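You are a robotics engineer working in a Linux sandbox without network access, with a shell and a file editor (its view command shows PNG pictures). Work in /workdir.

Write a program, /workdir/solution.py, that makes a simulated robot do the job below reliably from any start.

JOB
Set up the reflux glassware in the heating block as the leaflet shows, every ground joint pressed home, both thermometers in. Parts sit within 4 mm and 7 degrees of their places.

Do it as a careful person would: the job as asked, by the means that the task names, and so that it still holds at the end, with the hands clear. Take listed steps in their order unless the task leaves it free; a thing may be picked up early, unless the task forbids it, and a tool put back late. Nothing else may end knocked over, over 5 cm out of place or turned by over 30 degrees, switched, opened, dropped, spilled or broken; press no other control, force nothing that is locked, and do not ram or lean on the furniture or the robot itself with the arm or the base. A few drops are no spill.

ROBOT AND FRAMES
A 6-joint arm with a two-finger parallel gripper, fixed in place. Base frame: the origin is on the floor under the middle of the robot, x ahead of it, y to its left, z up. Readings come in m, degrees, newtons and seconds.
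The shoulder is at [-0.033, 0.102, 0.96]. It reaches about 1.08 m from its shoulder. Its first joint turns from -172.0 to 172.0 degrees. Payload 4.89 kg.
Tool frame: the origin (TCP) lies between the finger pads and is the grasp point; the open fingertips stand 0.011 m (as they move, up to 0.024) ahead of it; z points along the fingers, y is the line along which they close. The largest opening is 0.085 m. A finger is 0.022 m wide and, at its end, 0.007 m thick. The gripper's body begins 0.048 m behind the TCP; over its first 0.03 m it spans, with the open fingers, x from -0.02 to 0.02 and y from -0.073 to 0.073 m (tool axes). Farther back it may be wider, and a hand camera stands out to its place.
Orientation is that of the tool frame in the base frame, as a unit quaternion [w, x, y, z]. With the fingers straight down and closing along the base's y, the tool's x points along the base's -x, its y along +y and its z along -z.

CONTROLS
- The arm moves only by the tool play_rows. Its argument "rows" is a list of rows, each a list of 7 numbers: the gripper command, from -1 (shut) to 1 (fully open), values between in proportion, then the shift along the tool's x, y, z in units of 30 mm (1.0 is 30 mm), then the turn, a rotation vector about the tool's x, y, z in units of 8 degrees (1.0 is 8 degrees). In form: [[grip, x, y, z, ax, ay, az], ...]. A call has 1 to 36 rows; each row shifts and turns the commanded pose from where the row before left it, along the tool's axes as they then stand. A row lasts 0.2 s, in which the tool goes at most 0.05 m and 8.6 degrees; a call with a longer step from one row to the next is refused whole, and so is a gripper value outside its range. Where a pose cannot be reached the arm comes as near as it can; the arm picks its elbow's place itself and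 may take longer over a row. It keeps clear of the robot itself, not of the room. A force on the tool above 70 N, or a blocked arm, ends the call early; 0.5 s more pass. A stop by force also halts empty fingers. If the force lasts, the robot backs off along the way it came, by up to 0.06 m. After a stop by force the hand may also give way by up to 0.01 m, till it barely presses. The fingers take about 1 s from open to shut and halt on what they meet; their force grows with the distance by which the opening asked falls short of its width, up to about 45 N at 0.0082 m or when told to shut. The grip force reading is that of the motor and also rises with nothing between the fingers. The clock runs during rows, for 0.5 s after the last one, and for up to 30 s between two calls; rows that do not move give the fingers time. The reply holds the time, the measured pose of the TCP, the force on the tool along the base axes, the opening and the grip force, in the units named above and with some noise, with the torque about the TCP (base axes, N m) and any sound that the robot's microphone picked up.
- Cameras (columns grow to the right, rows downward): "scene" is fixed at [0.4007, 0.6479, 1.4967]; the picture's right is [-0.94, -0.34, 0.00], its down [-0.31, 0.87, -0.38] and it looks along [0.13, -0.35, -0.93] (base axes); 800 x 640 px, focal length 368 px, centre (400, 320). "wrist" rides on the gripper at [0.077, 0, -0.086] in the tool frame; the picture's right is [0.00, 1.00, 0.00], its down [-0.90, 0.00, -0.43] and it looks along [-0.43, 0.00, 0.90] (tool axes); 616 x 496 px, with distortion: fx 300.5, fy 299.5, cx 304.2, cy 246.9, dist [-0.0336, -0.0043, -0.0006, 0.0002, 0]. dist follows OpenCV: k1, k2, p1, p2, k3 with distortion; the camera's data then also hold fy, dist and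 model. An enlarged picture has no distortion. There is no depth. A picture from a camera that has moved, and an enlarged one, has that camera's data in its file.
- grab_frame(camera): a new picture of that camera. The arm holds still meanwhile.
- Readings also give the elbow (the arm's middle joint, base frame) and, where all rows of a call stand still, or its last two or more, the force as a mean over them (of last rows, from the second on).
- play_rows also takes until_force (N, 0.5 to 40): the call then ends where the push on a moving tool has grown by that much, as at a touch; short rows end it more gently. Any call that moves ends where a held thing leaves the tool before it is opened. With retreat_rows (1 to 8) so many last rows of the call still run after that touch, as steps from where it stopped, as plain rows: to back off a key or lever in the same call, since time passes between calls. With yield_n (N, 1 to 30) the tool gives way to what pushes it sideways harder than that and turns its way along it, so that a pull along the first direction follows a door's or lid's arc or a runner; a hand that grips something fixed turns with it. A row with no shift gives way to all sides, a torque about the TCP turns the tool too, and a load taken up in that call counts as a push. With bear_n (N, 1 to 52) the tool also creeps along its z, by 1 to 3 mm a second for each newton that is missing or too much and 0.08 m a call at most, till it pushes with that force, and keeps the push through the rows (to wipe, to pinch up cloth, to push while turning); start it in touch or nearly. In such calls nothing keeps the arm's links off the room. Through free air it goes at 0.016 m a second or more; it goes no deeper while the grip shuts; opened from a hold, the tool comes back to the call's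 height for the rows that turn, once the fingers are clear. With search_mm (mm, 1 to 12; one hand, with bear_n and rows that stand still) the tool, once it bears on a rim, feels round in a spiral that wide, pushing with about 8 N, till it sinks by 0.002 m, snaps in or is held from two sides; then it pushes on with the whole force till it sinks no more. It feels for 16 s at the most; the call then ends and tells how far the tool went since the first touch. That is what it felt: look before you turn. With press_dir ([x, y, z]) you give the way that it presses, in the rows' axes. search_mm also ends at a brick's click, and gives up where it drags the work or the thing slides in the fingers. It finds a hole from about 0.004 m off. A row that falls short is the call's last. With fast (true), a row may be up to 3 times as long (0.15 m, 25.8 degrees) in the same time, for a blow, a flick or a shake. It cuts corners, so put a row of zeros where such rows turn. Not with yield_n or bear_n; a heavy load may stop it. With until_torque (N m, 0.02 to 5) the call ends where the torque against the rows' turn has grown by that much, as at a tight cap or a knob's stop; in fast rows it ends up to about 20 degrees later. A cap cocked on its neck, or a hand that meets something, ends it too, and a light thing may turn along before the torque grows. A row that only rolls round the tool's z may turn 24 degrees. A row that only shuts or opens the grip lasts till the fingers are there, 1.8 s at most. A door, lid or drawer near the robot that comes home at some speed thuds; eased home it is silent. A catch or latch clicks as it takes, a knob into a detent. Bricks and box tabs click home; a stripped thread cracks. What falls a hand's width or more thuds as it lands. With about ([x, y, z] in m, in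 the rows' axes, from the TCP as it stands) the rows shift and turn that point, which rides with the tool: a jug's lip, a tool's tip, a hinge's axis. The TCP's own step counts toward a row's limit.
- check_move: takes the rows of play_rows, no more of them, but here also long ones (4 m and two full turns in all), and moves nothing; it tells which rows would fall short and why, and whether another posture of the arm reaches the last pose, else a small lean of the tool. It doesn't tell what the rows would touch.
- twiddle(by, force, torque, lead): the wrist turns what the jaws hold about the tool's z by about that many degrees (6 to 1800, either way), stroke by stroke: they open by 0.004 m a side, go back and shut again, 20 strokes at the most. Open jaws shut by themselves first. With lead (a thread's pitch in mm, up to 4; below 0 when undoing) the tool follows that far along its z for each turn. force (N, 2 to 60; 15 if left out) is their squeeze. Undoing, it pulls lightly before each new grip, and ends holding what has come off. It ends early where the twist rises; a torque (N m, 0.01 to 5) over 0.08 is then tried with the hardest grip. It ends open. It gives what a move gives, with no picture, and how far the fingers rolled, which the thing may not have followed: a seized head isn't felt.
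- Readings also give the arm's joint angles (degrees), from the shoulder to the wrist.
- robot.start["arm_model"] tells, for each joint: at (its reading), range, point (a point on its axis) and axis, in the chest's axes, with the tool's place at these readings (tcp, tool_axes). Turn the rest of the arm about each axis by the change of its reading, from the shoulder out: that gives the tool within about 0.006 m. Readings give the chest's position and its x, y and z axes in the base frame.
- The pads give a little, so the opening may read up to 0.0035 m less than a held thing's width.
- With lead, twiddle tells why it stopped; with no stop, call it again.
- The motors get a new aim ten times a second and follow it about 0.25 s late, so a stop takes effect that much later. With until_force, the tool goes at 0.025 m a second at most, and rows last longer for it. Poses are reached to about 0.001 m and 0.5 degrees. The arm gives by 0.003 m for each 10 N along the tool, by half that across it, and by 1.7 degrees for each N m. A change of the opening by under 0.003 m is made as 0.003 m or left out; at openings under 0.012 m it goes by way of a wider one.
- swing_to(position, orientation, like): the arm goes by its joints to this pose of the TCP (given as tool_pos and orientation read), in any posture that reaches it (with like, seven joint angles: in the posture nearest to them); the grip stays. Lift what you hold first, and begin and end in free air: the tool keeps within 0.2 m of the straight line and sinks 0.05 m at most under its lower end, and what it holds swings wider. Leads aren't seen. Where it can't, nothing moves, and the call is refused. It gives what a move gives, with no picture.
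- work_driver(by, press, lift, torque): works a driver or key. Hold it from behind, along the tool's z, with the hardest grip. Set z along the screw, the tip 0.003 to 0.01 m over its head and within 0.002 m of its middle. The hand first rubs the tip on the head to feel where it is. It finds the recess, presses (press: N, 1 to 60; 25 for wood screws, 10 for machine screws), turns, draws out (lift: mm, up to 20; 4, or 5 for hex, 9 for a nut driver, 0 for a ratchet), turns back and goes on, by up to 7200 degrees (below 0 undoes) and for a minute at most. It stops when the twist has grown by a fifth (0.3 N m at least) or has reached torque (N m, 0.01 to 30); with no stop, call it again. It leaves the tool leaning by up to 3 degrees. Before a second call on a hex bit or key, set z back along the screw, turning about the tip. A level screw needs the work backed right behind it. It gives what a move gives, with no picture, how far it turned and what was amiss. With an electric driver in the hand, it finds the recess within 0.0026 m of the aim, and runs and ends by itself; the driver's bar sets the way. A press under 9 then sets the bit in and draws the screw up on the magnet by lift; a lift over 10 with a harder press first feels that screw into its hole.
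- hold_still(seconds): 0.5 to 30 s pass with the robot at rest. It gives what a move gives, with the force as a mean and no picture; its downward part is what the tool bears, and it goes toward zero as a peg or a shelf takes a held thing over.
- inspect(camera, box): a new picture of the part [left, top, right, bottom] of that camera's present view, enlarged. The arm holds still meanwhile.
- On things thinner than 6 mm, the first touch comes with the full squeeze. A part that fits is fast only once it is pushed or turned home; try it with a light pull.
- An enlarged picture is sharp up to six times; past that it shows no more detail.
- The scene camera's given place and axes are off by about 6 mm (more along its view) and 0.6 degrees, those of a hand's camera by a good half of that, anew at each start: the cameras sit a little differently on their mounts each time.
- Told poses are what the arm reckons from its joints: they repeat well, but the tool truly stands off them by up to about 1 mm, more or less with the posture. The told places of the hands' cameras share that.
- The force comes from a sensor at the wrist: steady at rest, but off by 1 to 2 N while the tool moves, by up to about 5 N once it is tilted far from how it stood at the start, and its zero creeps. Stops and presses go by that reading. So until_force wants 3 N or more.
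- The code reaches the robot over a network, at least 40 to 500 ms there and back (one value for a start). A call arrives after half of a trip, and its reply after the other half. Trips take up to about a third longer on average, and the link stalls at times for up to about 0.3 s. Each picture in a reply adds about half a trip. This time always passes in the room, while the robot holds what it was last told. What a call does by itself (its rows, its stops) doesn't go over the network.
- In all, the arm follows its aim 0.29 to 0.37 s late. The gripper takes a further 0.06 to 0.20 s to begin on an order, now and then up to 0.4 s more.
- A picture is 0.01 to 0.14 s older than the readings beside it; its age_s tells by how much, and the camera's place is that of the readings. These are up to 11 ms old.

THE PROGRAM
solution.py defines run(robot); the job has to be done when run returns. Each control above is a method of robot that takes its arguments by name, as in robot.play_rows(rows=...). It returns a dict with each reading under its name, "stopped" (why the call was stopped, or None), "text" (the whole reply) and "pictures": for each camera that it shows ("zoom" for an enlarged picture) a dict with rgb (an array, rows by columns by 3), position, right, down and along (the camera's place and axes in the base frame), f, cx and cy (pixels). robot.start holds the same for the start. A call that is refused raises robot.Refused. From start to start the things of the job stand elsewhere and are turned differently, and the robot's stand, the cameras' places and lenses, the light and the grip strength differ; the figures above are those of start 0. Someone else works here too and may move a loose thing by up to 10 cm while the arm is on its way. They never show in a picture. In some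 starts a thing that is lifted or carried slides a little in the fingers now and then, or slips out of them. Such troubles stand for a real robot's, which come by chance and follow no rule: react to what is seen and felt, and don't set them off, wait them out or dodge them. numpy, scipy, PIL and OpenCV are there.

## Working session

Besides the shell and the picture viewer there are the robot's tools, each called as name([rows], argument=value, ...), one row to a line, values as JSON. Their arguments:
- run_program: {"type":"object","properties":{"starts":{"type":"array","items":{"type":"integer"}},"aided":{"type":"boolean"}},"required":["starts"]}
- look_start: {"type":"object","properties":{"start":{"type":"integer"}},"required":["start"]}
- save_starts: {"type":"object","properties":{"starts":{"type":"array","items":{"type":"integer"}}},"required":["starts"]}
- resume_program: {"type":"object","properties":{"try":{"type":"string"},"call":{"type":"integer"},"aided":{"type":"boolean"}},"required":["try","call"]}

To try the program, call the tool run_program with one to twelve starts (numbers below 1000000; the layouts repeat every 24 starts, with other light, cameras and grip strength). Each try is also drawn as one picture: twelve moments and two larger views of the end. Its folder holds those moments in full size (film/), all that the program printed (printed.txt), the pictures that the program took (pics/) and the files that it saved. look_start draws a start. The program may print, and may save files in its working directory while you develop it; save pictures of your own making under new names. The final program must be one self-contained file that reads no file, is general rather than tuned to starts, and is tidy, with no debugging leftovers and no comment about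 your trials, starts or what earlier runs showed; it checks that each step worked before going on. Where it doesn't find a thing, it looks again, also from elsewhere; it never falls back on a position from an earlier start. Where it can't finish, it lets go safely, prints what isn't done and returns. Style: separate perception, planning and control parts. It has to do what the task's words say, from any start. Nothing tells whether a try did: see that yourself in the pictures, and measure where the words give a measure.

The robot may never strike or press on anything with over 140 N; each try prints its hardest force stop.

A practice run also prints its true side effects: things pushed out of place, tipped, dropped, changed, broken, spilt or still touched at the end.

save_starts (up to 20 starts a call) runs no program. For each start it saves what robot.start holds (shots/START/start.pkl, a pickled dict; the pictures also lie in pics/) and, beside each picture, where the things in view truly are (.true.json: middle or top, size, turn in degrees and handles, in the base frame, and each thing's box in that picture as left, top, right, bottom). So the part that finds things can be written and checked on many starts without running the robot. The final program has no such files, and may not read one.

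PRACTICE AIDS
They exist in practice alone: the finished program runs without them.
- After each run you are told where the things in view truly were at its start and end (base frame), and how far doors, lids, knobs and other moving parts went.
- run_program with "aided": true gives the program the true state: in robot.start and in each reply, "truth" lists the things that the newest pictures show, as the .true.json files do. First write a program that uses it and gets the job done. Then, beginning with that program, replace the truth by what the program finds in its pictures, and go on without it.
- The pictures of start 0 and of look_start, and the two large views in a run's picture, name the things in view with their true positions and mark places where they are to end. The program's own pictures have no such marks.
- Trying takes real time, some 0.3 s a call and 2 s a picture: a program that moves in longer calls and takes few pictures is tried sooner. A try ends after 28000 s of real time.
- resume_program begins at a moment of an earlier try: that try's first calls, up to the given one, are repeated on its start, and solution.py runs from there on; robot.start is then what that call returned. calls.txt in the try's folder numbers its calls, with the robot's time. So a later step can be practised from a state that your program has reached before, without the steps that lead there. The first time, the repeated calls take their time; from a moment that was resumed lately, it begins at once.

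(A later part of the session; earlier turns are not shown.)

run_program(starts=[28,29,30,31,32,33,34,35,48,49,50,51], aided=true)

```text
start 28: the program ran to its end; ended at 1250 s after 325 calls; force stops 0; side effects: none; picture: runs/024_start28/film.png
truly, at the start (base frame, m): heating block middle [0.62, 0.619, 0.759], turned 15.0 degrees; reaction vial middle [0.412, 0.667, 0.78], turned 71.0 degrees; stem thermometer middle [0.661, 0.299, 0.831], turned -75.0 degrees; dial thermometer middle [0.717, 0.573, 0.75], turned 63.0 degrees; two-necked head middle [0.498, 0.404, 0.749], turned 55.0 degrees; thermometer adapter middle [0.368, 0.862, 0.751], turned -31.0 degrees; air condenser middle [0.456, 0.824, 0.811], turned -53.0 degrees; drying tube middle [0.512, 0.534, 0.75], turned -128.0 degrees
truly, at the end (base frame, m): heating block middle [0.62, 0.619, 0.759], turned 15.0 degrees; reaction vial middle [0.621, 0.619, 0.788], turned 9.0 degrees; stem thermometer middle [0.623, 0.62, 0.862], turned -72.0 degrees; dial thermometer middle [0.574, 0.608, 0.785], turned 104.0 degrees; two-necked head middle [0.643, 0.625, 0.849], turned 14.0 degrees; thermometer adapter middle [0.623, 0.62, 0.885], turned -160.0 degrees; air condenser middle [0.665, 0.631, 0.927], turned -105.0 degrees; drying tube middle [0.668, 0.632, 1.004], turned 169.0 degrees
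[325] snaps 4 END mounted 7 clock 1249 cpu 272

start 29: the program did not end by itself; ended at 74 s after 29 calls; force stops 0; side effects: none; picture: runs/024_start29/film.png
truly, at the start (base frame, m): heating block middle [0.632, 0.429, 0.759], turned 37.0 degrees; reaction vial middle [0.577, 0.293, 0.78], turned 29.0 degrees; stem thermometer middle [0.899, 0.207, 0.831], turned -39.0 degrees; dial thermometer middle [0.745, 0.332, 0.757], turned 137.0 degrees; two-necked head middle [0.687, 0.25, 0.749], turned -157.0 degrees; thermometer adapter middle [0.492, 0.405, 0.751], turned -93.0 degrees; air condenser middle [0.533, 0.649, 0.811], turned -67.0 degrees; drying tube middle [0.737, 0.389, 0.75], turned -148.0 degrees
truly, at the end (base frame, m): heating block middle [0.632, 0.429, 0.759], turned 37.0 degrees; reaction vial middle [0.577, 0.293, 0.78], turned 29.0 degrees; stem thermometer middle [0.899, 0.207, 0.831], turned -39.0 degrees; dial thermometer middle [0.745, 0.332, 0.757], turned 137.0 degrees; two-necked head middle [0.687, 0.25, 0.749], turned -157.0 degrees; thermometer adapter middle [0.492, 0.405, 0.751], turned -93.0 degrees; air condenser middle [0.533, 0.649, 0.811], turned -67.0 degrees; drying tube middle [0.737, 0.389, 0.75], turned -148.0 degrees; glassware stand middle [0.555, 0.599, 0.757], turned -67.0 degrees; leaflet middle [0.776, 0.684, 0.873], turned -55.0 degrees; glassware stand middle [0.883, 0.222, 0.765], turned -39.0 degrees

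start 30: the program ran to its end; ended at 1293 s after 351 calls; force stops 0; side effects: none; picture: runs/024_start30/film.png
truly, at the start (base frame, m): heating block middle [0.639, 0.394, 0.759], turned 173.0 degrees; reaction vial middle [0.474, 0.574, 0.78], turned 112.0 degrees; stem thermometer middle [0.815, 0.219, 0.831], turned -46.0 degrees; dial thermometer middle [0.958, 0.299, 0.75], turned -167.0 degrees; two-necked head middle [0.69, 0.605, 0.749], turned 106.0 degrees; thermometer adapter middle [0.615, 0.707, 0.751], turned -83.0 degrees; air condenser middle [0.496, 0.657, 0.811], turned -35.0 degrees; drying tube middle [0.443, 0.479, 0.75], turned -21.0 degrees
truly, at the end (base frame, m): heating block middle [0.639, 0.394, 0.759], turned 173.0 degrees; reaction vial middle [0.638, 0.394, 0.788], turned -40.0 degrees; stem thermometer middle [0.635, 0.394, 0.862], turned 108.0 degrees; dial thermometer middle [0.685, 0.387, 0.785], turned -90.0 degrees; two-necked head middle [0.615, 0.397, 0.849], turned 171.0 degrees; thermometer adapter middle [0.634, 0.394, 0.885], turned -113.0 degrees; air condenser middle [0.591, 0.401, 0.927], turned 128.0 degrees; drying tube middle [0.588, 0.402, 1.003], turned -179.0 degrees; glassware stand middle [0.801, 0.235, 0.765], turned -46.0 degrees
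[351] snaps 4 END mounted 7 clock 1293 cpu 299

start 31: the simulator could not run this start; take another

start 32: the simulator could not run this start; take another

start 33: the simulator could not run this start; take another

start 34: the program ran to its end; ended at 1139 s after 318 calls; force stops 0; side effects: none; picture: runs/024_start34/film.png
truly, at the start (base frame, m): heating block middle [0.558, 0.432, 0.759], turned 45.0 degrees; reaction vial middle [0.67, 0.63, 0.78], turned 85.0 degrees; stem thermometer middle [0.822, 0.387, 0.831], turned -48.0 degrees; dial thermometer middle [0.663, 0.528, 0.75], turned 29.0 degrees; two-necked head middle [0.775, 0.299, 0.749], turned 146.0 degrees; thermometer adapter middle [0.733, 0.594, 0.751], turned 150.0 degrees; air condenser middle [0.459, 0.674, 0.811], turned -34.0 degrees; drying tube middle [0.451, 0.531, 0.75], turned 27.0 degrees
truly, at the end (base frame, m): heating block middle [0.558, 0.432, 0.759], turned 45.0 degrees; reaction vial middle [0.558, 0.433, 0.788], turned 33.0 degrees; stem thermometer middle [0.561, 0.435, 0.862], turned -3.0 degrees; dial thermometer middle [0.524, 0.397, 0.785], turned 155.0 degrees; two-necked head middle [0.575, 0.449, 0.849], turned 45.0 degrees; thermometer adapter middle [0.561, 0.436, 0.885], turned -174.0 degrees; air condenser middle [0.592, 0.466, 0.927], turned 9.0 degrees; drying tube middle [0.595, 0.469, 1.003], turned -176.0 degrees
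[318] snaps 4 END mounted 7 clock 1138 cpu 237

start 35: the program ran to its end; ended at 974 s after 272 calls; force stops 0; side effects: none; picture: runs/024_start35/film.png
truly, at the start (base frame, m): heating block middle [0.553, 0.439, 0.759], turned 115.0 degrees; reaction vial middle [0.598, 0.736, 0.78], turned -98.0 degrees; stem thermometer middle [0.95, 0.29, 0.831], turned -43.0 degrees; dial thermometer middle [0.724, 0.347, 0.757], turned -162.0 degrees; two-necked head middle [0.587, 0.327, 0.749], turned -31.0 degrees; thermometer adapter middle [0.813, 0.411, 0.751], turned -12.0 degrees; air condenser middle [0.454, 0.689, 0.811], turned -61.0 degrees; drying tube middle [0.678, 0.48, 0.75], turned 3.0 degrees
truly, at the end (base frame, m): heating block middle [0.553, 0.439, 0.759], turned 115.0 degrees; reaction vial middle [0.553, 0.44, 0.788], turned 145.0 degrees; stem thermometer middle [0.552, 0.443, 0.862], turned 69.0 degrees; dial thermometer middle [0.573, 0.394, 0.785], turned 177.0 degrees; two-necked head middle [0.543, 0.461, 0.849], turned 116.0 degrees; thermometer adapter middle [0.552, 0.443, 0.885], turned -171.0 degrees; air condenser middle [0.533, 0.482, 0.927], turned 46.0 degrees; drying tube middle [0.533, 0.485, 1.004], turned -156.0 degrees
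[272] snaps 4 END mounted 7 clock 973 cpu 220

start 48: the program ran to its end; ended at 1447 s after 340 calls; force stops 0; side effects: none; picture: runs/024_start48/film.png
truly, at the start (base frame, m): heating block middle [0.509, 0.442, 0.759], turned 108.0 degrees; reaction vial middle [0.416, 0.623, 0.78], turned -129.0 degrees; stem thermometer middle [0.794, 0.432, 0.831], turned -50.0 degrees; dial thermometer middle [0.603, 0.292, 0.757], turned -163.0 degrees; two-necked head middle [0.825, 0.225, 0.749], turned -57.0 degrees; thermometer adapter middle [0.421, 0.547, 0.751], turned -104.0 degrees; air condenser middle [0.451, 0.731, 0.811], turned -11.0 degrees; drying tube middle [0.659, 0.592, 0.75], turned -61.0 degrees; glassware stand middle [0.505, 0.72, 0.757], turned -11.0 degrees
truly, at the end (base frame, m): heating block middle [0.509, 0.442, 0.759], turned 108.0 degrees; reaction vial middle [0.509, 0.443, 0.788], turned 124.0 degrees; stem thermometer middle [0.508, 0.445, 0.862], turned 57.0 degrees; dial thermometer middle [0.525, 0.396, 0.785], turned -131.0 degrees; two-necked head middle [0.502, 0.465, 0.849], turned 106.0 degrees; thermometer adapter middle [0.507, 0.446, 0.885], turned -34.0 degrees; air condenser middle [0.495, 0.487, 0.927], turned 96.0 degrees; drying tube middle [0.494, 0.49, 1.004], turned -162.0 degrees
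[125] Setback with the two-necked head: it was not found.
[340] snaps 4 END mounted 7 clock 1446 cpu 286

start 49: the program ran to its end; ended at 1301 s after 394 calls; force stops 0; side effects: none; picture: runs/024_start49/film.png
truly, at the start (base frame, m): heating block middle [0.606, 0.464, 0.759], turned -136.0 degrees; reaction vial middle [0.317, 0.798, 0.78], turned -55.0 degrees; stem thermometer middle [0.851, 0.407, 0.831], turned -47.0 degrees; dial thermometer middle [0.782, 0.254, 0.75], turned -91.0 degrees; two-necked head middle [0.726, 0.488, 0.749], turned 149.0 degrees; thermometer adapter middle [0.483, 0.628, 0.751], turned -163.0 degrees; air condenser middle [0.453, 0.795, 0.811], turned -38.0 degrees; drying tube middle [0.504, 0.493, 0.75], turned 25.0 degrees
truly, at the end (base frame, m): heating block middle [0.606, 0.464, 0.759], turned -136.0 degrees; reaction vial middle [0.606, 0.464, 0.788], turned -85.0 degrees; stem thermometer middle [0.604, 0.462, 0.862], turned 165.0 degrees; dial thermometer middle [0.64, 0.498, 0.785], turned 125.0 degrees; two-necked head middle [0.589, 0.448, 0.849], turned -136.0 degrees; thermometer adapter middle [0.603, 0.462, 0.885], turned -40.0 degrees; air condenser middle [0.571, 0.433, 0.927], turned -76.0 degrees; drying tube middle [0.569, 0.431, 1.004], turned -19.0 degrees
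[110] Setback with the reaction vial: it does not go into its place.
[394] snaps 4 END mounted 7 clock 1301 cpu 294

start 50: the program ran to its end; ended at 1178 s after 309 calls; force stops 0; side effects: none; picture: runs/024_start50/film.png
truly, at the start (base frame, m): heating block middle [0.751, 0.188, 0.759], turned -80.0 degrees; reaction vial middle [0.616, 0.48, 0.78], turned -7.0 degrees; stem thermometer middle [0.815, 0.329, 0.831], turned -31.0 degrees; dial thermometer middle [0.93, 0.248, 0.757], turned 164.0 degrees; two-necked head middle [0.52, 0.468, 0.749], turned 36.0 degrees; thermometer adapter middle [0.432, 0.421, 0.751], turned -44.0 degrees; air condenser middle [0.512, 0.761, 0.811], turned -62.0 degrees; drying tube middle [0.397, 0.647, 0.75], turned -150.0 degrees; glassware stand middle [0.538, 0.713, 0.757], turned -62.0 degrees
truly, at the end (base frame, m): heating block middle [0.751, 0.188, 0.759], turned -80.0 degrees; reaction vial middle [0.751, 0.187, 0.788], turned 80.0 degrees; stem thermometer middle [0.751, 0.185, 0.862], turned -112.0 degrees; dial thermometer middle [0.743, 0.236, 0.785], turned 17.0 degrees; two-necked head middle [0.755, 0.165, 0.849], turned -80.0 degrees; thermometer adapter middle [0.752, 0.185, 0.885], turned 91.0 degrees; air condenser middle [0.759, 0.142, 0.927], turned -142.0 degrees; drying tube middle [0.76, 0.14, 1.004], turned 81.0 degrees
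[309] snaps 4 END mounted 7 clock 1178 cpu 245

start 51: the simulator could not run this start; take another
```

```bash
cd /workdir; free -m; cat /sys/fs/cgroup/memory.max /sys/fs/cgroup/memory.peak /sys/fs/cgroup/memory.events 2>/dev/null; ls runs/024_start29 runs/024_start31 2>&1 | head -30; tail -n 5 runs/024_start29/printed.txt runs/024_start29/verbose.txt runs/024_start29/calls.txt | cut -c1-200; dmesg 2>/dev/null | tail -5
```

```text
               total        used        free      shared  buff/cache   available
Mem:            3984         353        3235          13         624        3631
Swap:              0           0           0
runs/024_start29:
calls.txt
film
film.png
pics
printed.txt
solution.py
verbose.txt

runs/024_start31:
pics
printed.txt
solution.py
verbose.txt
==> runs/024_start29/printed.txt <==

==> runs/024_start29/verbose.txt <==
[ 16 p8  ]    find_all_furniture ['leaflet', 'block', 'low rack', 'high rack'] 17.4s
[ 16 p8  ]    place_block err [-0.9  1.7  0. ] tilt 0.0/0 yaw 37.3/37.0 0.0s

==> runs/024_start29/calls.txt <==
25 68.3 s play_rows
26 70.3 s play_rows
27 70.4 s inspect
28 74.0 s play_rows
29 74.1 s inspect
```

```bash
cd /workdir && sed -n '/== head/,/== adapter/p' runs/024_start48/verbose.txt | grep -v "ABS\|place_b\|find_stack" | cut -c1-170 | head -30;  sed -n '1,/== dial/p' runs/024_start49/verbose.txt | grep -v "ABS\|find_stack\|find_on" | cut -c1-170
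```

```text
[ 97 p40 ] == head clock 447 cpu 117
[ 99 p41 ]    find_on_bench head 0.26 0.23 0.13 0.13 err [-304.5   13.2    0.6] tilt 90.0/90 yaw 128.5/-57.0 0.5s
[101 p42 ]    unknown_spots 0 0.1s
[103 p43 ]    unknown_spots 1 0.1s
[105 p44 ]    find_on_bench head 0.39 0.36 0.32 0.29 err [-0.2  0.4  0.6] tilt 90.0/90 yaw -56.5/-57.0 1.4s
[121 p52 ]    unknown_spots 2 0.4s
[125 p54 ]    find_on_bench head 0.38 0.37 0.35 0.32 err [  6.6 -18.2   0.6] tilt 90.0/90 yaw -145.0/-57.0 2.1s
[125 p54 ] !! Setback with the two-necked head: it was not found.
[141 p62 ]    find_all_furniture ['leaflet', 'block', 'low rack', 'high rack'] 22.1s
[154 p68 ]    calibrate [ 2.2 -2.5 -1.7] [-0.1  0.2 -0.3] z 0.7396 err [-0.2  0.4 -0.2] tilt 0.0/0 yaw 108.0/108.0 0.80 0.83 0.85 0.80 0.82 0.89 1.1s
[154 p68 ]    unknown_spots 5 0.1s
[164 p73 ]    find_on_bench head 0.45 0.40 0.37 0.32 err [-378.   305.6    0.3] tilt 90.0/90 yaw 74.5/-57.0 6.7s
[164 p73 ]    find_on_bench adapter 0.98 0.62 0.50 err [ 0.3 -0.1 -0.1] tilt 90.0/90 0.7s
[164 p73 ]    find_on_bench tube 0.70 0.65 0.58 0.43 err [-233.   -26.4    0.3] tilt 90.0/90 2.0s
[168 p75 ] == head clock 805 cpu 185
[170 p76 ]    find_on_bench head 0.62 0.31 0.25 0.24 err [0.  0.  0.3] tilt 90.0/90 yaw -56.0/-57.0 1.0s
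[172 p77 ]    refine head 0.67 err [-0.1  0.1  0.2] tilt 90.0/90 yaw -56.0/-57.0 0.3s
[172 p77 ]    grasp_to_mount head cost 0.3 lean 38 open 14 1.2s
[177 p78 ]    close_on [-0.   0.2 -0.3] w 19.2 F [-1.8  3.1 -4.3] 0.0s
[180 p79 ]    report head 0.65 0.67 [ 0.5 -0.3 -0.1] 0.0s
[182 p81 ]    find_in_hand head d [ 0.3 -0.4 -0.6] [-0.4 -0.3  0.3] prior err [-0.4  0.1  0.2] tilt 0.5/1 yaw 108.0/108.0 post err [-0.3 -0.  -0.2] tilt 0.7/1 yaw 108.5/1
[187 p81 ]    move touch(4) to seat [-0.  -0.1  1.6] F [-1.6  1.3 -2.2] w 19.2 0.0s
[188 p81 ]    heard snap
[189 p81 ]    move touch(17) to seat [ 0.6 -0.   0.4] F [-0.7  1.5 -3.4] w 19.2 0.0s
[198 p85 ]    find_in_seat head 1.12 proud 0.2 err [ 0.1  0.5 -0.3] tilt 0.2/0 yaw 107.6/107.0 0.1s
[198 p85 ] == adapter clock 912 cpu 197
[ 16 p8  ]    find_all_furniture ['leaflet', 'block', 'low rack', 'high rack'] 25.2s
[ 16 p8  ]    place_block err [-1.1  1.5  0.3] tilt 0.0/0 yaw -136.3/-136.0 0.0s
[ 29 p14 ]    calibrate [-1.2  5.7  3.7] [ 0.2 -0.   0.1] z 0.7393 err [ 2.1 -0.8  0.1] tilt 0.0/0 yaw -136.4/-136.0 0.96 0.97 0.97 0.97 0.98 0.96 1.2s
[ 29 p14 ]    place_block err [ 2.1 -0.8  0.1] tilt 0.0/0 yaw -136.4/-136.0 0.0s
[ 29 p14 ]    unknown_spots 14 0.2s
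[ 57 p28 ] == vial clock 236 cpu 150
[ 61 p30 ]    refine vial 1.06 err [ 0.5  0.2 -0.4] tilt 0.0/0 0.1s
[ 61 p30 ]    grasp_to_mount vial cost 0.0 lean 0 open 14 3.8s
[ 66 p31 ]    close_on [ 0.2 -0.4  0.1] w 27.6 F [0.2 0.  1. ] 0.0s
[ 69 p32 ]    report vial 0.92 0.93 [-0.1 -0.5  0. ] 0.0s
[ 69 p32 ]    place_block err [ 0.4 -0.8 -0.4] tilt 0.0/0 yaw -136.3/-136.0 0.0s
[ 71 p34 ]    find_in_hand vial d [-0.1 -0.5  0.2] [ 0.2 -0.   0. ] prior err [ 0.4 -1.4 -1.3] tilt 0.2/0 post err [-0.  -1.1 -1.1] tilt 0.4/0 0.8s
[ 75 p34 ]    move touch(4) to seat [-0.3  0.9 28.6] F [ 0.2  2.  -0. ] w 27.6 0.0s
[ 77 p35 ]    report vial 0.94 0.94 [-0.1  0.1  0. ] 0.0s
[ 77 p35 ]    place_block err [ 0.3 -0.5 -0.3] tilt 0.0/0 yaw -136.3/-136.0 0.0s
[ 79 p37 ]    find_in_hand vial d [-0.1 -0.2  1.2] [ 0.2 -0.1  0. ] prior err [-0.3 -1.3 -1. ] tilt 0.3/0 post err [-0.4 -1.2  0.2] tilt 0.2/0 0.8s
[ 84 p37 ]    move touch(4) to seat [ 0.1  0.5 29.4] F [-1.1  1.7  0.1] w 27.6 0.0s
[ 86 p38 ]    report vial 0.92 0.93 [ 0.2 -0.   0. ] 0.0s
[ 86 p38 ]    place_block err [ 0.3 -0.3 -0.2] tilt 0.0/0 yaw -136.3/-136.0 0.0s
[ 88 p40 ]    find_in_hand vial d [-0.1 -0.3  1.5] [ 0.2 -0.2  0. ] prior err [ 0.3 -1.  -1. ] tilt 0.3/0 post err [ 0.2 -0.9  0.5] tilt 0.0/0 0.8s
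[ 92 p40 ]    move touch(4) to seat [-0.2 -0.2 30. ] F [0.2 0.5 0.3] w 27.6 0.0s
[ 94 p41 ]    report vial 0.93 0.93 [-0.   0.1  0. ] 0.0s
[ 94 p41 ]    place_block err [ 0.3 -0.  -0.1] tilt 0.0/0 yaw -136.3/-136.0 0.0s
[ 96 p43 ]    find_in_hand vial d [-0.1 -0.2  0.9] [ 0.2 -0.   0. ] prior err [-0.3 -0.4 -0.6] tilt 0.3/0 post err [-0.5 -0.3  0.3] tilt 0.2/0 0.7s
[101 p43 ]    move touch(4) to seat [ 1.5 -1.  30.6] F [0.6 0.6 0.6] w 27.6 0.0s
[103 p44 ]    report vial 0.92 0.92 [-0.1 -0.2  0. ] 0.0s
[103 p44 ]    place_block err [ 0.2 -0.1  0.1] tilt 0.0/0 yaw -136.3/-136.0 0.0s
[105 p46 ]    find_in_hand vial d [-0.1 -0.5  0.2] [ 0.2 -0.   0. ] prior err [-0.2 -1.  -0.9] tilt 0.3/0 post err [-0.5 -0.7 -0.7] tilt 0.2/0 0.7s
[109 p46 ]    move touch(4) to seat [-0.1 -0.6 28.7] F [0.5 1.9 1.6] w 27.6 0.0s
[110 p46 ] !! Setback with the reaction vial: it does not go into its place.
[114 p46 ]    move touch(3) to seat [-316.  220.   -8.] F [0.1 0.4 0.7] w 27.6 0.0s
[116 p46 ] == vial clock 411 cpu 162
[121 p48 ]    refine vial 1.01 err [-0.8  0.3  0.2] tilt 0.0/0 0.2s
[121 p48 ]    grasp_to_mount vial cost 0.0 lean 0 open 14 4.8s
[126 p49 ]    close_on [-0.  -0.5  0.1] w 27.6 F [0.1 0.3 1. ] 0.0s
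[129 p50 ]    report vial 0.94 0.94 [ 0.1 -0.   0. ] 0.0s
[129 p50 ]    place_block err [0.2 0.1 0.2] tilt 0.0/0 yaw -136.3/-136.0 0.0s
[131 p52 ]    find_in_hand vial d [ 0.4 -0.3  0.1] [-0.  -0.3  0. ] prior err [-0.3 -0.4  0.3] tilt 0.3/0 post err [-0.6 -0.5  0.4] tilt 0.3/0 0.8s
[135 p52 ]    move touch(4) to seat [-0.3  0.2 26.5] F [ 0.2 -0.1  0.6] w 27.6 0.0s
[137 p53 ]    report vial 0.95 0.95 [ 0.1  0.4 -0. ] 0.0s
[137 p53 ]    place_block err [0.2 0.4 0.3] tilt 0.0/0 yaw -136.3/-136.0 0.0s
[139 p55 ]    find_in_hand vial d [ 0.3 -0.4  2.7] [-0.  -1.8  0. ] prior err [-0.3  0.3  0.4] tilt 0.5/0 post err [0.4 0.1 3.1] tilt 1.4/0 0.8s
[144 p55 ]    move touch(4) to seat [ 0.6 -0.3 31.4] F [-0.4 -0.4  0.4] w 27.6 0.0s
[146 p56 ]    report vial 0.94 0.95 [-0.2 -0.4 -0. ] 0.0s
[146 p56 ]    place_block err [ 0.  -0.1  0.3] tilt 0.0/0 yaw -136.3/-136.0 0.0s
[148 p58 ]    find_in_hand vial d [ 0.3 -0.4  0.7] [ 0.  -0.6 -0. ] prior err [-0.1  0.1  0.1] tilt 1.8/2 post err [-0.3  0.1  0.8] tilt 1.2/2 0.8s
[153 p58 ]    move touch(4) to seat [-0.4 -0.1  0.9] F [ 0.3 -0.3  0.5] w 27.6 0.0s
[162 p62 ]    place_block err [0.1 0.9 0.5] tilt 0.0/0 yaw -136.3/-136.0 0.0s
[162 p62 ]    find_in_seat vial 1.03 proud 0.0 err [-0.4  0.6  0.7] tilt 0.4/0 0.1s
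[162 p62 ] == dial clock 542 cpu 176
```

```bash
cd /workdir && ls && wc -l src/*.py && cat build.py && cat src/a_head.py src/b_shapes.py
```

```text
build.py
cal.pkl
cal2.pkl
dev1.py
dev10.py
dev11.py
dev12.py
dev13.py
dev14.py
dev15.py
dev2.py
dev3.py
dev4.py
dev5.py
dev6.py
dev7.py
dev8.py
dev9.py
devlib.py
dims.py
e1.py
e2.py
e3.py
e4.py
e5.py
ed.py
exp1.py
exp2.py
exp3.py
exp4.py
exp_common.py
lib0.py
mkexp.py
mont.py
o.txt
o1.txt
o2.txt
ortho.py
pics
rp.py
runs
shots
solution.py
src
src_021
st.py
start0
t1.py
t2.py
t3.py
t4.py
t5.py
t6.py
tail_dev.py
v
verbose.txt
    86 src/a_head.py
   235 src/b_shapes.py
   237 src/c_vision.py
   311 src/d_find.py
   499 src/e_plan.py
   103 src/f_control.py
   568 src/g_job.py
  2039 total
import sys,glob
src=''.join(open(f).read().rstrip('\n')+'\n\n\n' for f in sorted(glob.glob('src/*.py'))).rstrip('\n')+'\n'
for a in sys.argv[1:]: src+=open('tail_dev.py' if a=='dev' else a).read()
open('solution.py','w').write(src)
"""Sets up the reflux glassware in the heating block, in the order of the leaflet.

The file has five parts: the shapes of the things, perception, planning, control and the job.
Lengths are in metres and angles in radians unless a name or a comment says otherwise.
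"""
from contextlib import contextmanager
from dataclasses import dataclass, field
from itertools import combinations, product

import cv2
import numpy as np
from scipy.spatial.transform import Rotation

MM = 0.001
DEG = np.pi / 180
UP = np.array([0.0, 0.0, 1.0])


def unit(v):
    v = np.asarray(v, float)
    return v / np.maximum(np.linalg.norm(v, axis=-1, keepdims=True), 1e-12)


def turn(vector):
    """Rotation matrix of a rotation vector."""
    return cv2.Rodrigues(np.asarray(vector, float))[0]


def turn_vector(matrix):
    return Rotation.from_matrix(matrix).as_rotvec()


def level(heading):
    """Horizontal unit vector."""
    return np.array([np.cos(heading), np.sin(heading), 0.0])


def heading_of(v):
    return float(np.arctan2(v[1], v[0]))


def wrap(angle):
    return (angle + np.pi) % (2 * np.pi) - np.pi


def angle_between(a, b):
    return float(np.arccos(np.clip(unit(a) @ unit(b), -1, 1)))


@dataclass(frozen=True)
class Pose:
    """A rigid frame: axes R (columns) and origin p."""
    R: np.ndarray
    p: np.ndarray

    def __matmul__(self, other):
        return Pose(self.R @ other.R, self.R @ other.p + self.p)

    def inverse(self):
        return Pose(self.R.T, -self.R.T @ self.p)

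    def to_world(self, points):
        return np.asarray(points) @ self.R.T + self.p

    def to_local(self, points):
        return (np.asarray(points) - self.p) @ self.R

    def shifted(self, by):
        return Pose(self.R, self.p + by)

    def turned(self, vector, about):
        Q = turn(vector)
        return Pose(Q @ self.R, Q @ (self.p - about) + about)

    @property
    def axis(self):
        return self.R[:, 2]


IDENTITY = Pose(np.eye(3), np.zeros(3))


def upright(position, heading=0.0):
    return Pose(turn(UP * heading), np.asarray(position, float))


# ======================================================================================
# Shapes. A part's origin is the middle of its lower end and z is its axis. Tables are in mm.
# ======================================================================================

class Shape:
    """Edges and outline of a thing, as the cameras see them."""

    def __init__(self):
        self.cones = []      # (start, end, start radius, end radius): give the outline
        self.rings = []      # (middle, radius): circular edges round z
        self.lines = []      # (start, end): straight edges
        self.drums = []      # (x, low z, high z, radius): hide what lies behind them
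        self.boxes = []      # (low corner, high corner): hide what lies behind them
        self._samples = {}

    def lathe(self, profile, edges=(), x=0.0):
        """A turned body with (z, radius) profile; circular edges at the steps and as listed."""
        profile = np.array(profile, float) * MM
        for (z0, r0), (z1, r1) in zip(profile, profile[1:]):
            if z1 > z0:
                self.cones.append((np.array([x * MM, 0, z0]), np.array([x * MM, 0, z1]), r0, r1))
                self.drums.append((x * MM, z0, z1, min(r0, r1)))
        for z, r in edges:
            self.ring((x, 0, z), r)
        return self

    def tube(self, path, radius):
        path = np.array(path, float) * MM
        self.cones += [(a, b, radius * MM, radius * MM) for a, b in zip(path, path[1:])]
        return self

    def ring(self, middle, radius):
        self.rings.append((np.array(middle, float) * MM, radius * MM))
        return self

    def outline(self, corners):
        corners = np.array(corners, float) * MM
        self.lines += list(zip(corners, corners[1:]))
        return self

    def slab(self, length, width, height):
        x, y = length / 2, width / 2
        self.boxes.append((np.array([-x, -y, 0]) * MM, np.array([x, y, height]) * MM))
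        return self.outline([(x, y, height), (-x, y, height), (-x, -y, height),
                             (x, -y, height), (x, y, height)])

    def _sampled(self, step):
        """Points on the fixed edges with their tangents, and points on the cones' axes."""
        if step not in self._samples:
            def spread(length):
                n = max(1, round(length / step))
                return ((np.arange(n) + 0.5) / n)[:, None]
            fixed, spine = [np.zeros((0, 6))], [np.zeros((0, 8))]
            for a, b in self.lines:
                t = spread(np.linalg.norm(b - a))
                fixed.append(np.c_[a + t * (b - a), unit(b - a) + 0 * t])
            for middle, r in self.rings:
                w = 2 * np.pi * spread(max(2 * np.pi * r, 10 * step))
                fixed.append(np.c_[middle + r * np.c_[np.cos(w), np.sin(w), 0 * w],
                                   -np.sin(w), np.cos(w), 0 * w])
            for a, b, r0, r1 in self.cones:
                length = np.linalg.norm(b - a)
                t = spread(length)
                spine.append(np.c_[a + t * (b - a), unit(b - a) + 0 * t, r0 + t * (r1 - r0),
                                   (r1 - r0) / length + 0 * t])
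            self._samples[step] = np.vstack(fixed), np.vstack(spine)
        return self._samples[step]

    def contour(self, eye, step):
        """Edge points and tangents that can be seen from the eye, all in the shape's frame."""
        fixed, spine = self._sampled(step)
        points, tangents = [fixed[:, :3]], [fixed[:, 3:]]
        if len(spine):
            middle, axis, r, slope = spine[:, :3], spine[:, 3:6], spine[:, 6:7], spine[:, 7:]
            sight = eye - middle
            ahead = (sight * axis).sum(1, keepdims=True)
            across = sight - ahead * axis
            cos = (r + slope * ahead) / np.maximum(np.linalg.norm(across, axis=1, keepdims=True), 1e-9)
            seen = np.abs(cos[:, 0]) < 0.9
            toward = unit(across)
            side = np.cross(axis, toward) * np.sqrt(np.maximum(1 - cos ** 2, 0))
            for radial in (cos * toward + side, cos * toward - side):
                points.append((middle + r * radial)[seen])
                tangents.append((axis + slope * radial)[seen])
        points, tangents = np.vstack(points), np.vstack(tangents)
        seen = ~self.hides(points, eye)
        return points[seen], tangents[seen]

    def hides(self, points, eye, skin=0.3 * MM):
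        """Which points the shape's own body hides from the eye."""
        ray = eye - points
        ray = np.where(np.abs(ray) < 1e-9, 1e-9, ray)
        hidden = np.zeros(len(points), bool)
        if self.drums:
            x, z0, z1, r = np.array(self.drums).T[:, :, None]
            px, py = points[:, 0] - x, points[:, 1]
            a = ray[:, 0] ** 2 + ray[:, 1] ** 2
            b = (px * ray[:, 0] + py * ray[:, 1]) / a
            root = b * b - (px * px + py * py - (r - skin) ** 2) / a
            half = np.sqrt(np.maximum(root, 0))
            ta, tb = (z0 + skin - points[:, 2]) / ray[:, 2], (z1 - skin - points[:, 2]) / ray[:, 2]
            enter = np.maximum(np.maximum(-b - half, np.minimum(ta, tb)), 0)
            leave = np.minimum(np.minimum(-b + half, np.maximum(ta, tb)), 1)
            hidden |= (enter < leave).any(0)
        for low, high in self.boxes:
            ta, tb = (low + skin - points) / ray, (high - skin - points) / ray
            hidden |= np.maximum(np.minimum(ta, tb).max(1), 0) < np.minimum(np.maximum(ta, tb).min(1), 1)
        return hidden


class Group:
    """Things that move as one. Each hides the others; what lies below the floor is hidden too."""

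    def __init__(self, members, floor=-np.inf):
        self.members = [(SHAPES[name], pose) for name, pose in members]
        self.floor = floor

    def contour(self, eye, step):
        found = []
        for shape, pose in self.members:
            points, tangents = shape.contour(pose.to_local(eye), step)
            points, tangents = pose.to_world(points), tangents @ pose.R.T
            seen = points[:, 2] > self.floor
            for other, place in self.members:
                if other is not shape:
                    seen &= ~other.hides(place.to_local(points), place.to_local(eye))
            found.append(np.c_[points, tangents][seen])
        return np.hsplit(np.vstack(found), 2)


CONE = [(1, 6.2), (20, 7.25)]          # the inner half of a ground joint
COLLAR = [(20, 9.8), (23, 9.8)]
COLLAR_EDGES = [(0, 5.4), (20, 9.8), (23, 9.8)]


def socket(top):
    return [(top - 22.5, 8.6), (top, 9.65)]


def socket_edges(top):
    return [(top, 9.65), (top, 7.5), (top - 22.5, 8.6)]


SHAPES = {
    'vial': Shape().lathe([(1, 14), (50, 14), (50, 8.6), (58, 8.6), (80, 9.65)], [(0.4, 13.65), (80, 9.7), (80, 7.45)]),
    'dial': Shape().lathe([(0, 0.6), (0.6, 0.88), (1.2, 1.16), (1.8, 1.44), (2.4, 1.72), (3, 2), (62, 2), (62, 16), (73, 16), (74, 15)],
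                          [(62, 16), (74, 15)]),
    'head': Shape().lathe(CONE + COLLAR + [(23, 6.5), (48, 6.5), (54, 8.6)] + socket(76.5),
                          COLLAR_EDGES + socket_edges(76.5))
                   .lathe([(50, 5), (60, 5)] + socket(82.5), socket_edges(82.5), x=42)
                   .tube([(7, 0, 34.5), (35, 0, 41), (39.5, 0, 44), (42, 0, 50)], 5),
    'adapter': Shape().lathe(CONE + COLLAR + [(23, 11), (40, 11)],
                             [(0, 5.4), (20, 9.8), (23, 11), (40, 11)]),
    'stem': Shape().lathe([(0, 3), (132, 3), (132, 6.9), (144, 6.9), (144, 3), (175, 3)],
                          [(131.8, 6.9), (144.1, 6.9), (175.2, 2.8)]),
    'condenser': Shape().lathe(CONE + COLLAR + [(23, 6), (29.2, 6), (29.2, 13), (87.7, 13), (87.7, 6), (92.5, 6)] + socket(115),
                               COLLAR_EDGES + [(29.2, 13), (87.7, 13)] + socket_edges(115)),
    'tube': Shape().lathe(CONE + COLLAR + [(23, 5.85), (31, 10.4), (64.5, 10.4), (71, 4.8), (78.3, 4.8)],
                          COLLAR_EDGES + [(28.2, 8.85), (58.3, 10.3), (75, 4.6), (78.3, 4.7)]),
    'block': Shape().slab(130.3, 85.3, 38).ring((0, 0, 38), 14.3).ring((-48, 0, 38), 2.7)
                    .ring((44, 20, 38), 8.8).ring((44, -20, 38), 8.8),
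    'block top': Shape().slab(130.3, 85.3, 38),
    'low rack': Shape().slab(170, 60, 34),
    'high rack': Shape().slab(190, 60, 50),
    'leaflet': Shape().outline([(-210, -66, 90), (-210, -96, 0), (210, -96, 0), (210, -66, 90)]),
}


@dataclass(frozen=True)
class Part:
    """What handling needs to know of a part, in mm."""
    title: str
    bulk: tuple        # cylinders (x, low z, high z, radius) that enclose it
    holds: tuple       # (x, low z, high z, width) of the stretches to grip it by; the first to mount it
    floor: float       # the fingers stay above this z while it is mounted
    carrier: str       # what it is mounted in
    mouth: tuple       # where that thing's opening is, in that thing's frame
    depth: float       # how far it goes in
    ground: bool       # whether it has a ground joint, which has to be pressed home
    clear: float       # the share of its edges that a close view usually shows
    rests: tuple       # (tilt in degrees, turn about its axis in degrees, height of its origin) on the bench

    @property
    def length(self):
        return max(high for _, _, high, _ in self.bulk) * MM

    @property
    def top(self):
        return max(high for x, _, high, _ in self.bulk if x == 0) * MM

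    @property
    def middle(self):
        return np.array([max(x for x, _, _, _ in self.bulk) * MM / 2, 0.0, self.length / 2])

    @property
    def grip(self):
        return np.array([0.0, 0.0, sum(self.holds[0][1:3]) * MM / 2])


PARTS = {
    'vial': Part('reaction vial', ((0, 0, 55, 14), (0, 55, 80, 9.7)), ((0, 24, 50, 28),), 35,
                 'block', (0, 0, 38), 30, False, 0.7, ((0, 0, 0), (90, 90, 14), (180, 0, 80))),
    'dial': Part('dial thermometer', ((0, 0, 62, 2), (0, 62, 74, 16)), ((0, 62, 74, 32), (0, 25, 45, 4)), 45,
                 'block', (-48, 0, 38), 30, False, 0.7, ((77, 90, 1.7), (91.6, 90, 17.8), (180, 0, 74))),
    'head': Part('two-necked head', ((0, 0, 20, 7.3), (0, 20, 23, 9.8), (0, 23, 54, 7), (0, 54, 76.5, 9.7),
                                     (42, 60, 82.5, 9.7), (42, 42, 60, 5), (12, 30, 41, 6), (22, 33, 43, 6),
                                     (32, 35, 46, 6)),
                 ((0, 56, 76, 19), (42, 62, 82, 19), (0, 4, 23, 19.6)), 50,
                 'vial', (0, 0, 80), 20, True, 0.4, ((90, 90, 9.5), (90, -90, 9.5))),
    'adapter': Part('thermometer adapter', ((0, 0, 20, 7.3), (0, 20, 40, 11)), ((0, 23, 40, 22),), 16,
                    'head', (0, 0, 76.5), 20, True, 0.65, ((90, 90, 11.1), (180, 0, 40))),
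    'stem': Part('stem thermometer', ((0, 0, 175, 3), (0, 132, 144, 7)), ((0, 132, 144, 14),), 134,
                 'adapter', (0, 0, 40), 130.3, False, 0.75, ((88.3, 90, 3),)),
    'condenser': Part('air condenser', ((0, 0, 23, 7.3), (0, 20, 26, 9.8), (0, 26, 88, 13), (0, 88, 115, 9.7)),
                      ((0, 60, 88, 26),), 56, 'head', (42, 0, 82.5), 20, True, 0.55, ((90, 90, 13), (180, 0, 115))),
    'tube': Part('drying tube', ((0, 0, 20, 7.3), (0, 20, 68, 10.5), (0, 68, 78.5, 4.8)), ((0, 33, 63, 21),), 25,
                 'condenser', (0, 0, 115), 20, True, 0.45, ((90, 90, 10.5),)),
}
# Weights of a pixel's tint that sum to over 1 where it has the part's colour.
COLOURS = {'adapter': (0, -5), 'tube': (3.5, 0), 'stem': (1.5, 3), 'condenser': (-5, 0)}
RACKS = {'condenser': ('low rack', 13.7 * MM), 'stem': ('high rack', 3 * MM)}    # with the height of the part's origin

# Boxes (low corner, high corner) that enclose the furniture of the bench; the high rack has a peg.
FURNITURE = {
    'block': [((-65, -42.5, 0), (65, 42.5, 38))],
    'low rack': [((-85, -30, 0), (85, 30, 34))],
    'high rack': [((-95, -30, 0), (95, 30, 50)), ((-38, -16, 50), (38, 16, 76))],
    'unseen furniture': [((0, -600, 0), (800, 600, 190)), ((280, -600, 0), (800, 600, 270))],
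    'unseen parts': [((0, -600, 0), (800, 600, 80))],
}
LEAFLET = np.array([210, 96, 265]) * MM      # half its width, half its depth and its height; a tent


BENCH_HEADING = 45 * DEG                     # the way in which the bench lies from the robot
BENCH_HEIGHT, BENCH_WIDTH = 0.74, 1.2
```

```bash
cd /workdir && cat src/c_vision.py
```

```text
# ======================================================================================
# Perception
# ======================================================================================

class View:
    """An undistorted picture with the place of its camera."""

    def __init__(self, picture, mount, fingers):
        """fingers: balls (x, y, z, radius) in the camera's frame that block its sight."""
        self.rgb = picture['rgb']
        self.f = float(picture['f'])
        self.middle = np.array([picture['cx'], picture['cy']]) - 0.5
        self.size = np.array(self.rgb.shape[1::-1])
        u, _, vt = np.linalg.svd(np.c_[picture['right'], picture['down'], picture['along']])
        self.told = Pose(u @ vt, np.array(picture['position'], float))
        self.camera = self.told @ mount
        self.fingers = fingers[fingers[:, 2] > 2 * fingers[:, 3]]
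        self.heeded = self.unblocked = self._beside_fingers(1 * MM)
        self._cache = {}

    def _beside_fingers(self, margin):
        mask = np.ones(self.rgb.shape[:2], np.float32)
        for x, y, z, r in self.fingers:
            column, row = self.middle + self.f * np.array([x, y]) / z
            cv2.circle(mask, (int(column), int(row)), int(self.f * (r + margin) / z), 0, -1)
        return mask

    def project(self, points):
        v = self.camera.to_local(points)
        return self.middle + self.f * v[..., :2] / np.maximum(v[..., 2:], 1e-3)

    def holds(self, pixels, margin=3):
        return ((pixels > margin) & (pixels < self.size - 1 - margin)).all(-1)

    def shows(self, pixels):
        """Which pixels lie in the picture and beside the fingers."""
        column, row = np.clip(pixels, 0, self.size - 1).astype(int).T
        return self.holds(pixels) & (self.unblocked[row, column] > 0)

    def scale(self, point):
        """Pixels per metre at that point."""
        return self.f / max(self.camera.to_local(point)[2], 0.02)

    def scale_at(self, height):
        """Pixels per metre where the middle of the picture meets that height."""
        sight = self.camera.R @ [*((self.size / 2 - self.middle) / self.f), 1]
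        return self.f * abs(sight[2]) / (self.camera.p[2] - height)

    def contour(self, shape, pose, step):
        """World points of the shape's visible edges, their pixels and their normals in the picture."""
        points, tangents = shape.contour(pose.to_local(self.camera.p), step)
        points = pose.to_world(points)
        pixels = self.project(points)
        along = unit(self.project(points + 1e-4 * tangents @ pose.R.T) - pixels)
        return points, pixels, np.c_[along[:, 1], -along[:, 0]]

    def blurred(self, sigma):
        key = 'blurred', round(2 * np.log2(sigma))
        if key not in self._cache:
            tone = np.sqrt(self.rgb.astype(np.float32) + 8)
            self._cache[key] = cv2.GaussianBlur(tone, (0, 0), 2 ** (key[1] / 2))
        return self._cache[key]

    def grain(self):
        """Per pixel, the direction of fine edges as a doubled angle; 1 long where one is clear."""
        if 'grain' not in self._cache:
            fine = self.blurred(0.7) - self.blurred(2.8)
            gx = cv2.Sobel(fine, cv2.CV_32F, 1, 0)
            gy = cv2.Sobel(fine, cv2.CV_32F, 0, 1)
            xx, yy, xy = (cv2.GaussianBlur(t.sum(2), (0, 0), 1.0) for t in (gx * gx, gy * gy, gx * gy))
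            floor = GRAIN_FLOOR * np.percentile(xx + yy, 40) + 1e-3
            self._cache['grain'] = np.dstack([xx - yy, 2 * xy]) / (xx + yy + floor)[..., None]
        return self._cache['grain']

    def tint(self):
        """Per pixel, red against blue and green against both, as logarithms."""
        if 'tint' not in self._cache:
            r, g, b = np.moveaxis(2 * np.log(self.blurred(2.0)), 2, 0)
            self._cache['tint'] = np.dstack([r - b, g - (r + b) / 2])
        return self._cache['tint']

    def blind_to(self, hulls):
        """From now on, searches pass over what lies in front of or behind these sets of points."""
        self.heeded = self._beside_fingers(6 * MM)
        for points in hulls:
            depth = self.camera.to_local(points)[:, 2] - 0.03
            ahead, behind = depth > 0, depth <= 0
            share = (depth[ahead][:, None] / (depth[ahead][:, None] - depth[behind]))[..., None]
            cut = points[ahead][:, None] * (1 - share) + points[behind] * share
            if ahead.any():
                corners = np.clip(self.project(np.r_[points[ahead], cut.reshape(-1, 3)]), -30000, 30000)
                cv2.fillConvexPoly(self.heeded, cv2.convexHull(corners.astype(np.int32)), 0)
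        self._cache = {key: value for key, value in self._cache.items() if key[0] != 'field'}

    def field(self, sigma, signed):
        """What searches match: the grain, or if signed the way to the brighter side; then what is heeded."""
        key = 'field', round(2 * np.log2(sigma)), signed
        if key not in self._cache:
            sigma = 2 ** (key[1] / 2)
            if signed:
                tone = np.log(self.blurred(sigma).sum(2))
                slope = np.dstack(np.gradient(tone)[::-1]) * sigma
                values = slope / (np.linalg.norm(slope, axis=2, keepdims=True) + 0.04) * self.heeded[..., None]
            else:
                values = cv2.GaussianBlur(self.grain() * self.heeded[..., None], (0, 0), sigma)
            self._cache[key] = np.dstack([values, self.heeded]).astype(np.float32)
        return self._cache[key]


GRAIN_FLOOR = 4.0


def sample(image, pixels):
    """Image values at a (rows, columns, 2) array of pixels; 0 outside."""
    return cv2.remap(image, np.asarray(pixels, np.float32), None, cv2.INTER_LINEAR)


def doubled(normals):
    return np.c_[normals[:, 0] ** 2 - normals[:, 1] ** 2, 2 * normals[:, 0] * normals[:, 1]]


def nearest_edges(view, pixels, normals, reach):
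    """For each contour pixel, the offset along its normal to the likeliest edge, and a weight."""
    image = view.blurred(max(0.7, reach / 6))
    step = max(0.5, reach / 10)
    offsets = np.arange(-round(reach / step) - 2, round(reach / step) + 3) * step
    line = pixels[:, None] + offsets[None, :, None] * normals[:, None]
    beside = (normals[:, ::-1] * [-1, 1])[:, None] * max(1.5, reach / 5)
    profile = sum(sample(image, line + k * beside) for k in (-1, 0, 1))
    slope = np.linalg.norm(profile[:, 2:] - profile[:, :-2], axis=2)
    offsets, line = offsets[1:-1], line[:, 1:-1]
    agrees = np.clip((sample(view.grain(), line) * doubled(normals)[:, None]).sum(2), 0, 1)
    peak = (slope[:, 1:-1] >= slope[:, :-2]) & (slope[:, 1:-1] > slope[:, 2:])
    merit = np.sqrt(slope) * agrees * np.exp(-(offsets / reach) ** 2)
    best = np.argmax(merit[:, 1:-1] * peak, 1) + 1
    rows = np.arange(len(best))
    a, b, c = slope[rows, best - 1], slope[rows, best], slope[rows, best + 1]
    offset = offsets[best] + step * np.clip((a - c) / (2 * (a - 2 * b + c) - 1e-6), -0.5, 0.5)
    return offset, agrees[rows, best] * peak[rows, best - 1] * view.holds(pixels, reach + 3)


def edge_equations(view, shape, pose, reach, step):
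    """Contour points, the way each moves its edge (px per m), the edge's offset (px) and a weight."""
    points, pixels, normals = view.contour(shape, pose, step)
    inside = view.shows(pixels)
    if not inside.any():
        return np.zeros((0, 3)), np.zeros((0, 3)), np.zeros(0), np.zeros(0)
    points, pixels, normals = points[inside], pixels[inside], normals[inside]
    reach = max(reach * view.scale(points.mean(0)), 1.5)
    offset, weight = nearest_edges(view, pixels, normals, reach)
    v = view.camera.to_local(points)
    way = np.c_[normals, -(normals * v[:, :2]).sum(1) / v[:, 2]] * (view.f / v[:, 2:])
    spread = reach / 2.5
    return points, way @ view.camera.R.T, offset, weight / (1 + (offset / spread) ** 2) / spread ** 2


def fit(views, shape, pose, freedom, axes=np.eye(3), pivot=None, reaches=(2.5, 1.8, 1.2, 0.8, 0.6, 0.5, 0.5)):
    """Moves the pose till the shape's edges lie on those of the pictures.

    freedom: how far the pose may be off, as three shifts along and three turns about the axes.
    """
    freedom = np.maximum(np.asarray(freedom, float), 1e-7)
    pivot = np.zeros(3) if pivot is None else pivot
    moved = np.zeros(6)
    for reach in np.repeat(reaches, 2):
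        about = pose.to_world(pivot)
        normal, pull = np.diag(1 / freedom ** 2), -moved / freedom ** 2
        for view in views:
            points, way, offset, weight = edge_equations(view, shape, pose, reach * MM, 1.5 * MM)
            rows = np.c_[way @ axes, np.cross(points - about, way) @ axes]
            normal += rows.T @ (rows * weight[:, None])
            pull += rows.T @ (offset * weight)
        step = np.linalg.solve(normal, pull)
        pose = pose.turned(axes @ step[3:], about).shifted(axes @ step[:3])
        moved += step
    return pose


def support(views, shape, pose):
    """The share of the shape's edges that the pictures show where they should be."""
    values = []
    for view in views:
        _, pixels, normals = view.contour(shape, pose, 1.5 * MM)
        inside = view.shows(pixels)
        if inside.any():
            values.append((sample(view.grain(), pixels[None, inside])[0] * doubled(normals[inside])).sum(1))
    return float(np.concatenate(values).mean()) if values else 0.0


def sweep(views, shape, poses, shifts, tolerance, step=4 * MM, signed=False, fewest=0):
    """Edge support of every pose at every shift: an array of poses by shifts.

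    signed: only outlines count that are brighter inside than outside.
    fewest: so many edge points count in any case, so that no pose gains by hiding faint ones.
    """
    scores = np.zeros((len(poses), len(shifts)), np.float32)
    counts = np.zeros_like(scores)
    whole = np.ones((len(poses), 1), np.float32)
    for view in views:
        values = view.field(max(0.7, tolerance * view.scale(poses[0].p)), signed)
        moves = (shifts @ view.camera.R).astype(np.float32)
        for i, pose in enumerate(poses):
            points, _, normals = view.contour(shape, pose, step)
            if not len(points):
                continue
            v = view.camera.to_local(points).astype(np.float32)
            zoom = np.float32(view.f) / np.maximum(v[:, 2] + moves[:, 2:], np.float32(1e-3))
            seen = cv2.remap(values, (v[:, 0] + moves[:, :1]) * zoom + np.float32(view.middle[0]),
                             (v[:, 1] + moves[:, 1:2]) * zoom + np.float32(view.middle[1]), cv2.INTER_NEAREST)
            wanted = (normals if signed else doubled(normals)).astype(np.float32)
            scores[i] += seen[..., 0] @ wanted[:, 0] + seen[..., 1] @ wanted[:, 1]
            counts[i] += seen[..., 2].sum(1)
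            whole[i] = max(whole[i], len(points))
    return scores / np.maximum(counts, np.maximum(0.85 * whole, fewest))


def calibrate(views, shape, pose):
    """Finds how the hand camera truly sits on its mount, from several views of one level thing."""
    freedom = np.r_[[20 * MM] * 3, 1e-7, 1e-7, 5 * DEG, [4 * MM] * 3, [0.4 * DEG] * 3]
    moved = np.zeros(12)
    for reach in np.repeat((8, 6, 4, 2.5, 1.5, 1.0, 0.7, 0.6), 3):
        normal, pull = np.diag(1 / freedom ** 2), -moved / freedom ** 2
        for view in views:
            points, way, offset, weight = edge_equations(view, shape, pose, reach * MM, 3 * MM)
            eye = view.camera
            rows = np.c_[way, np.cross(points - pose.p, way), -way @ eye.R, -np.cross(points - eye.p, way) @ eye.R]
            normal += rows.T @ (rows * weight[:, None])
            pull += rows.T @ (offset * weight)
        step = np.linalg.solve(normal, pull)
        moved += step
        pose = pose.turned(step[3:6], pose.p).shifted(step[:3])
        mount = Pose(turn(moved[9:]), moved[6:9].copy())
        for view in views:
            view.camera = view.told @ mount
    return mount, pose
```

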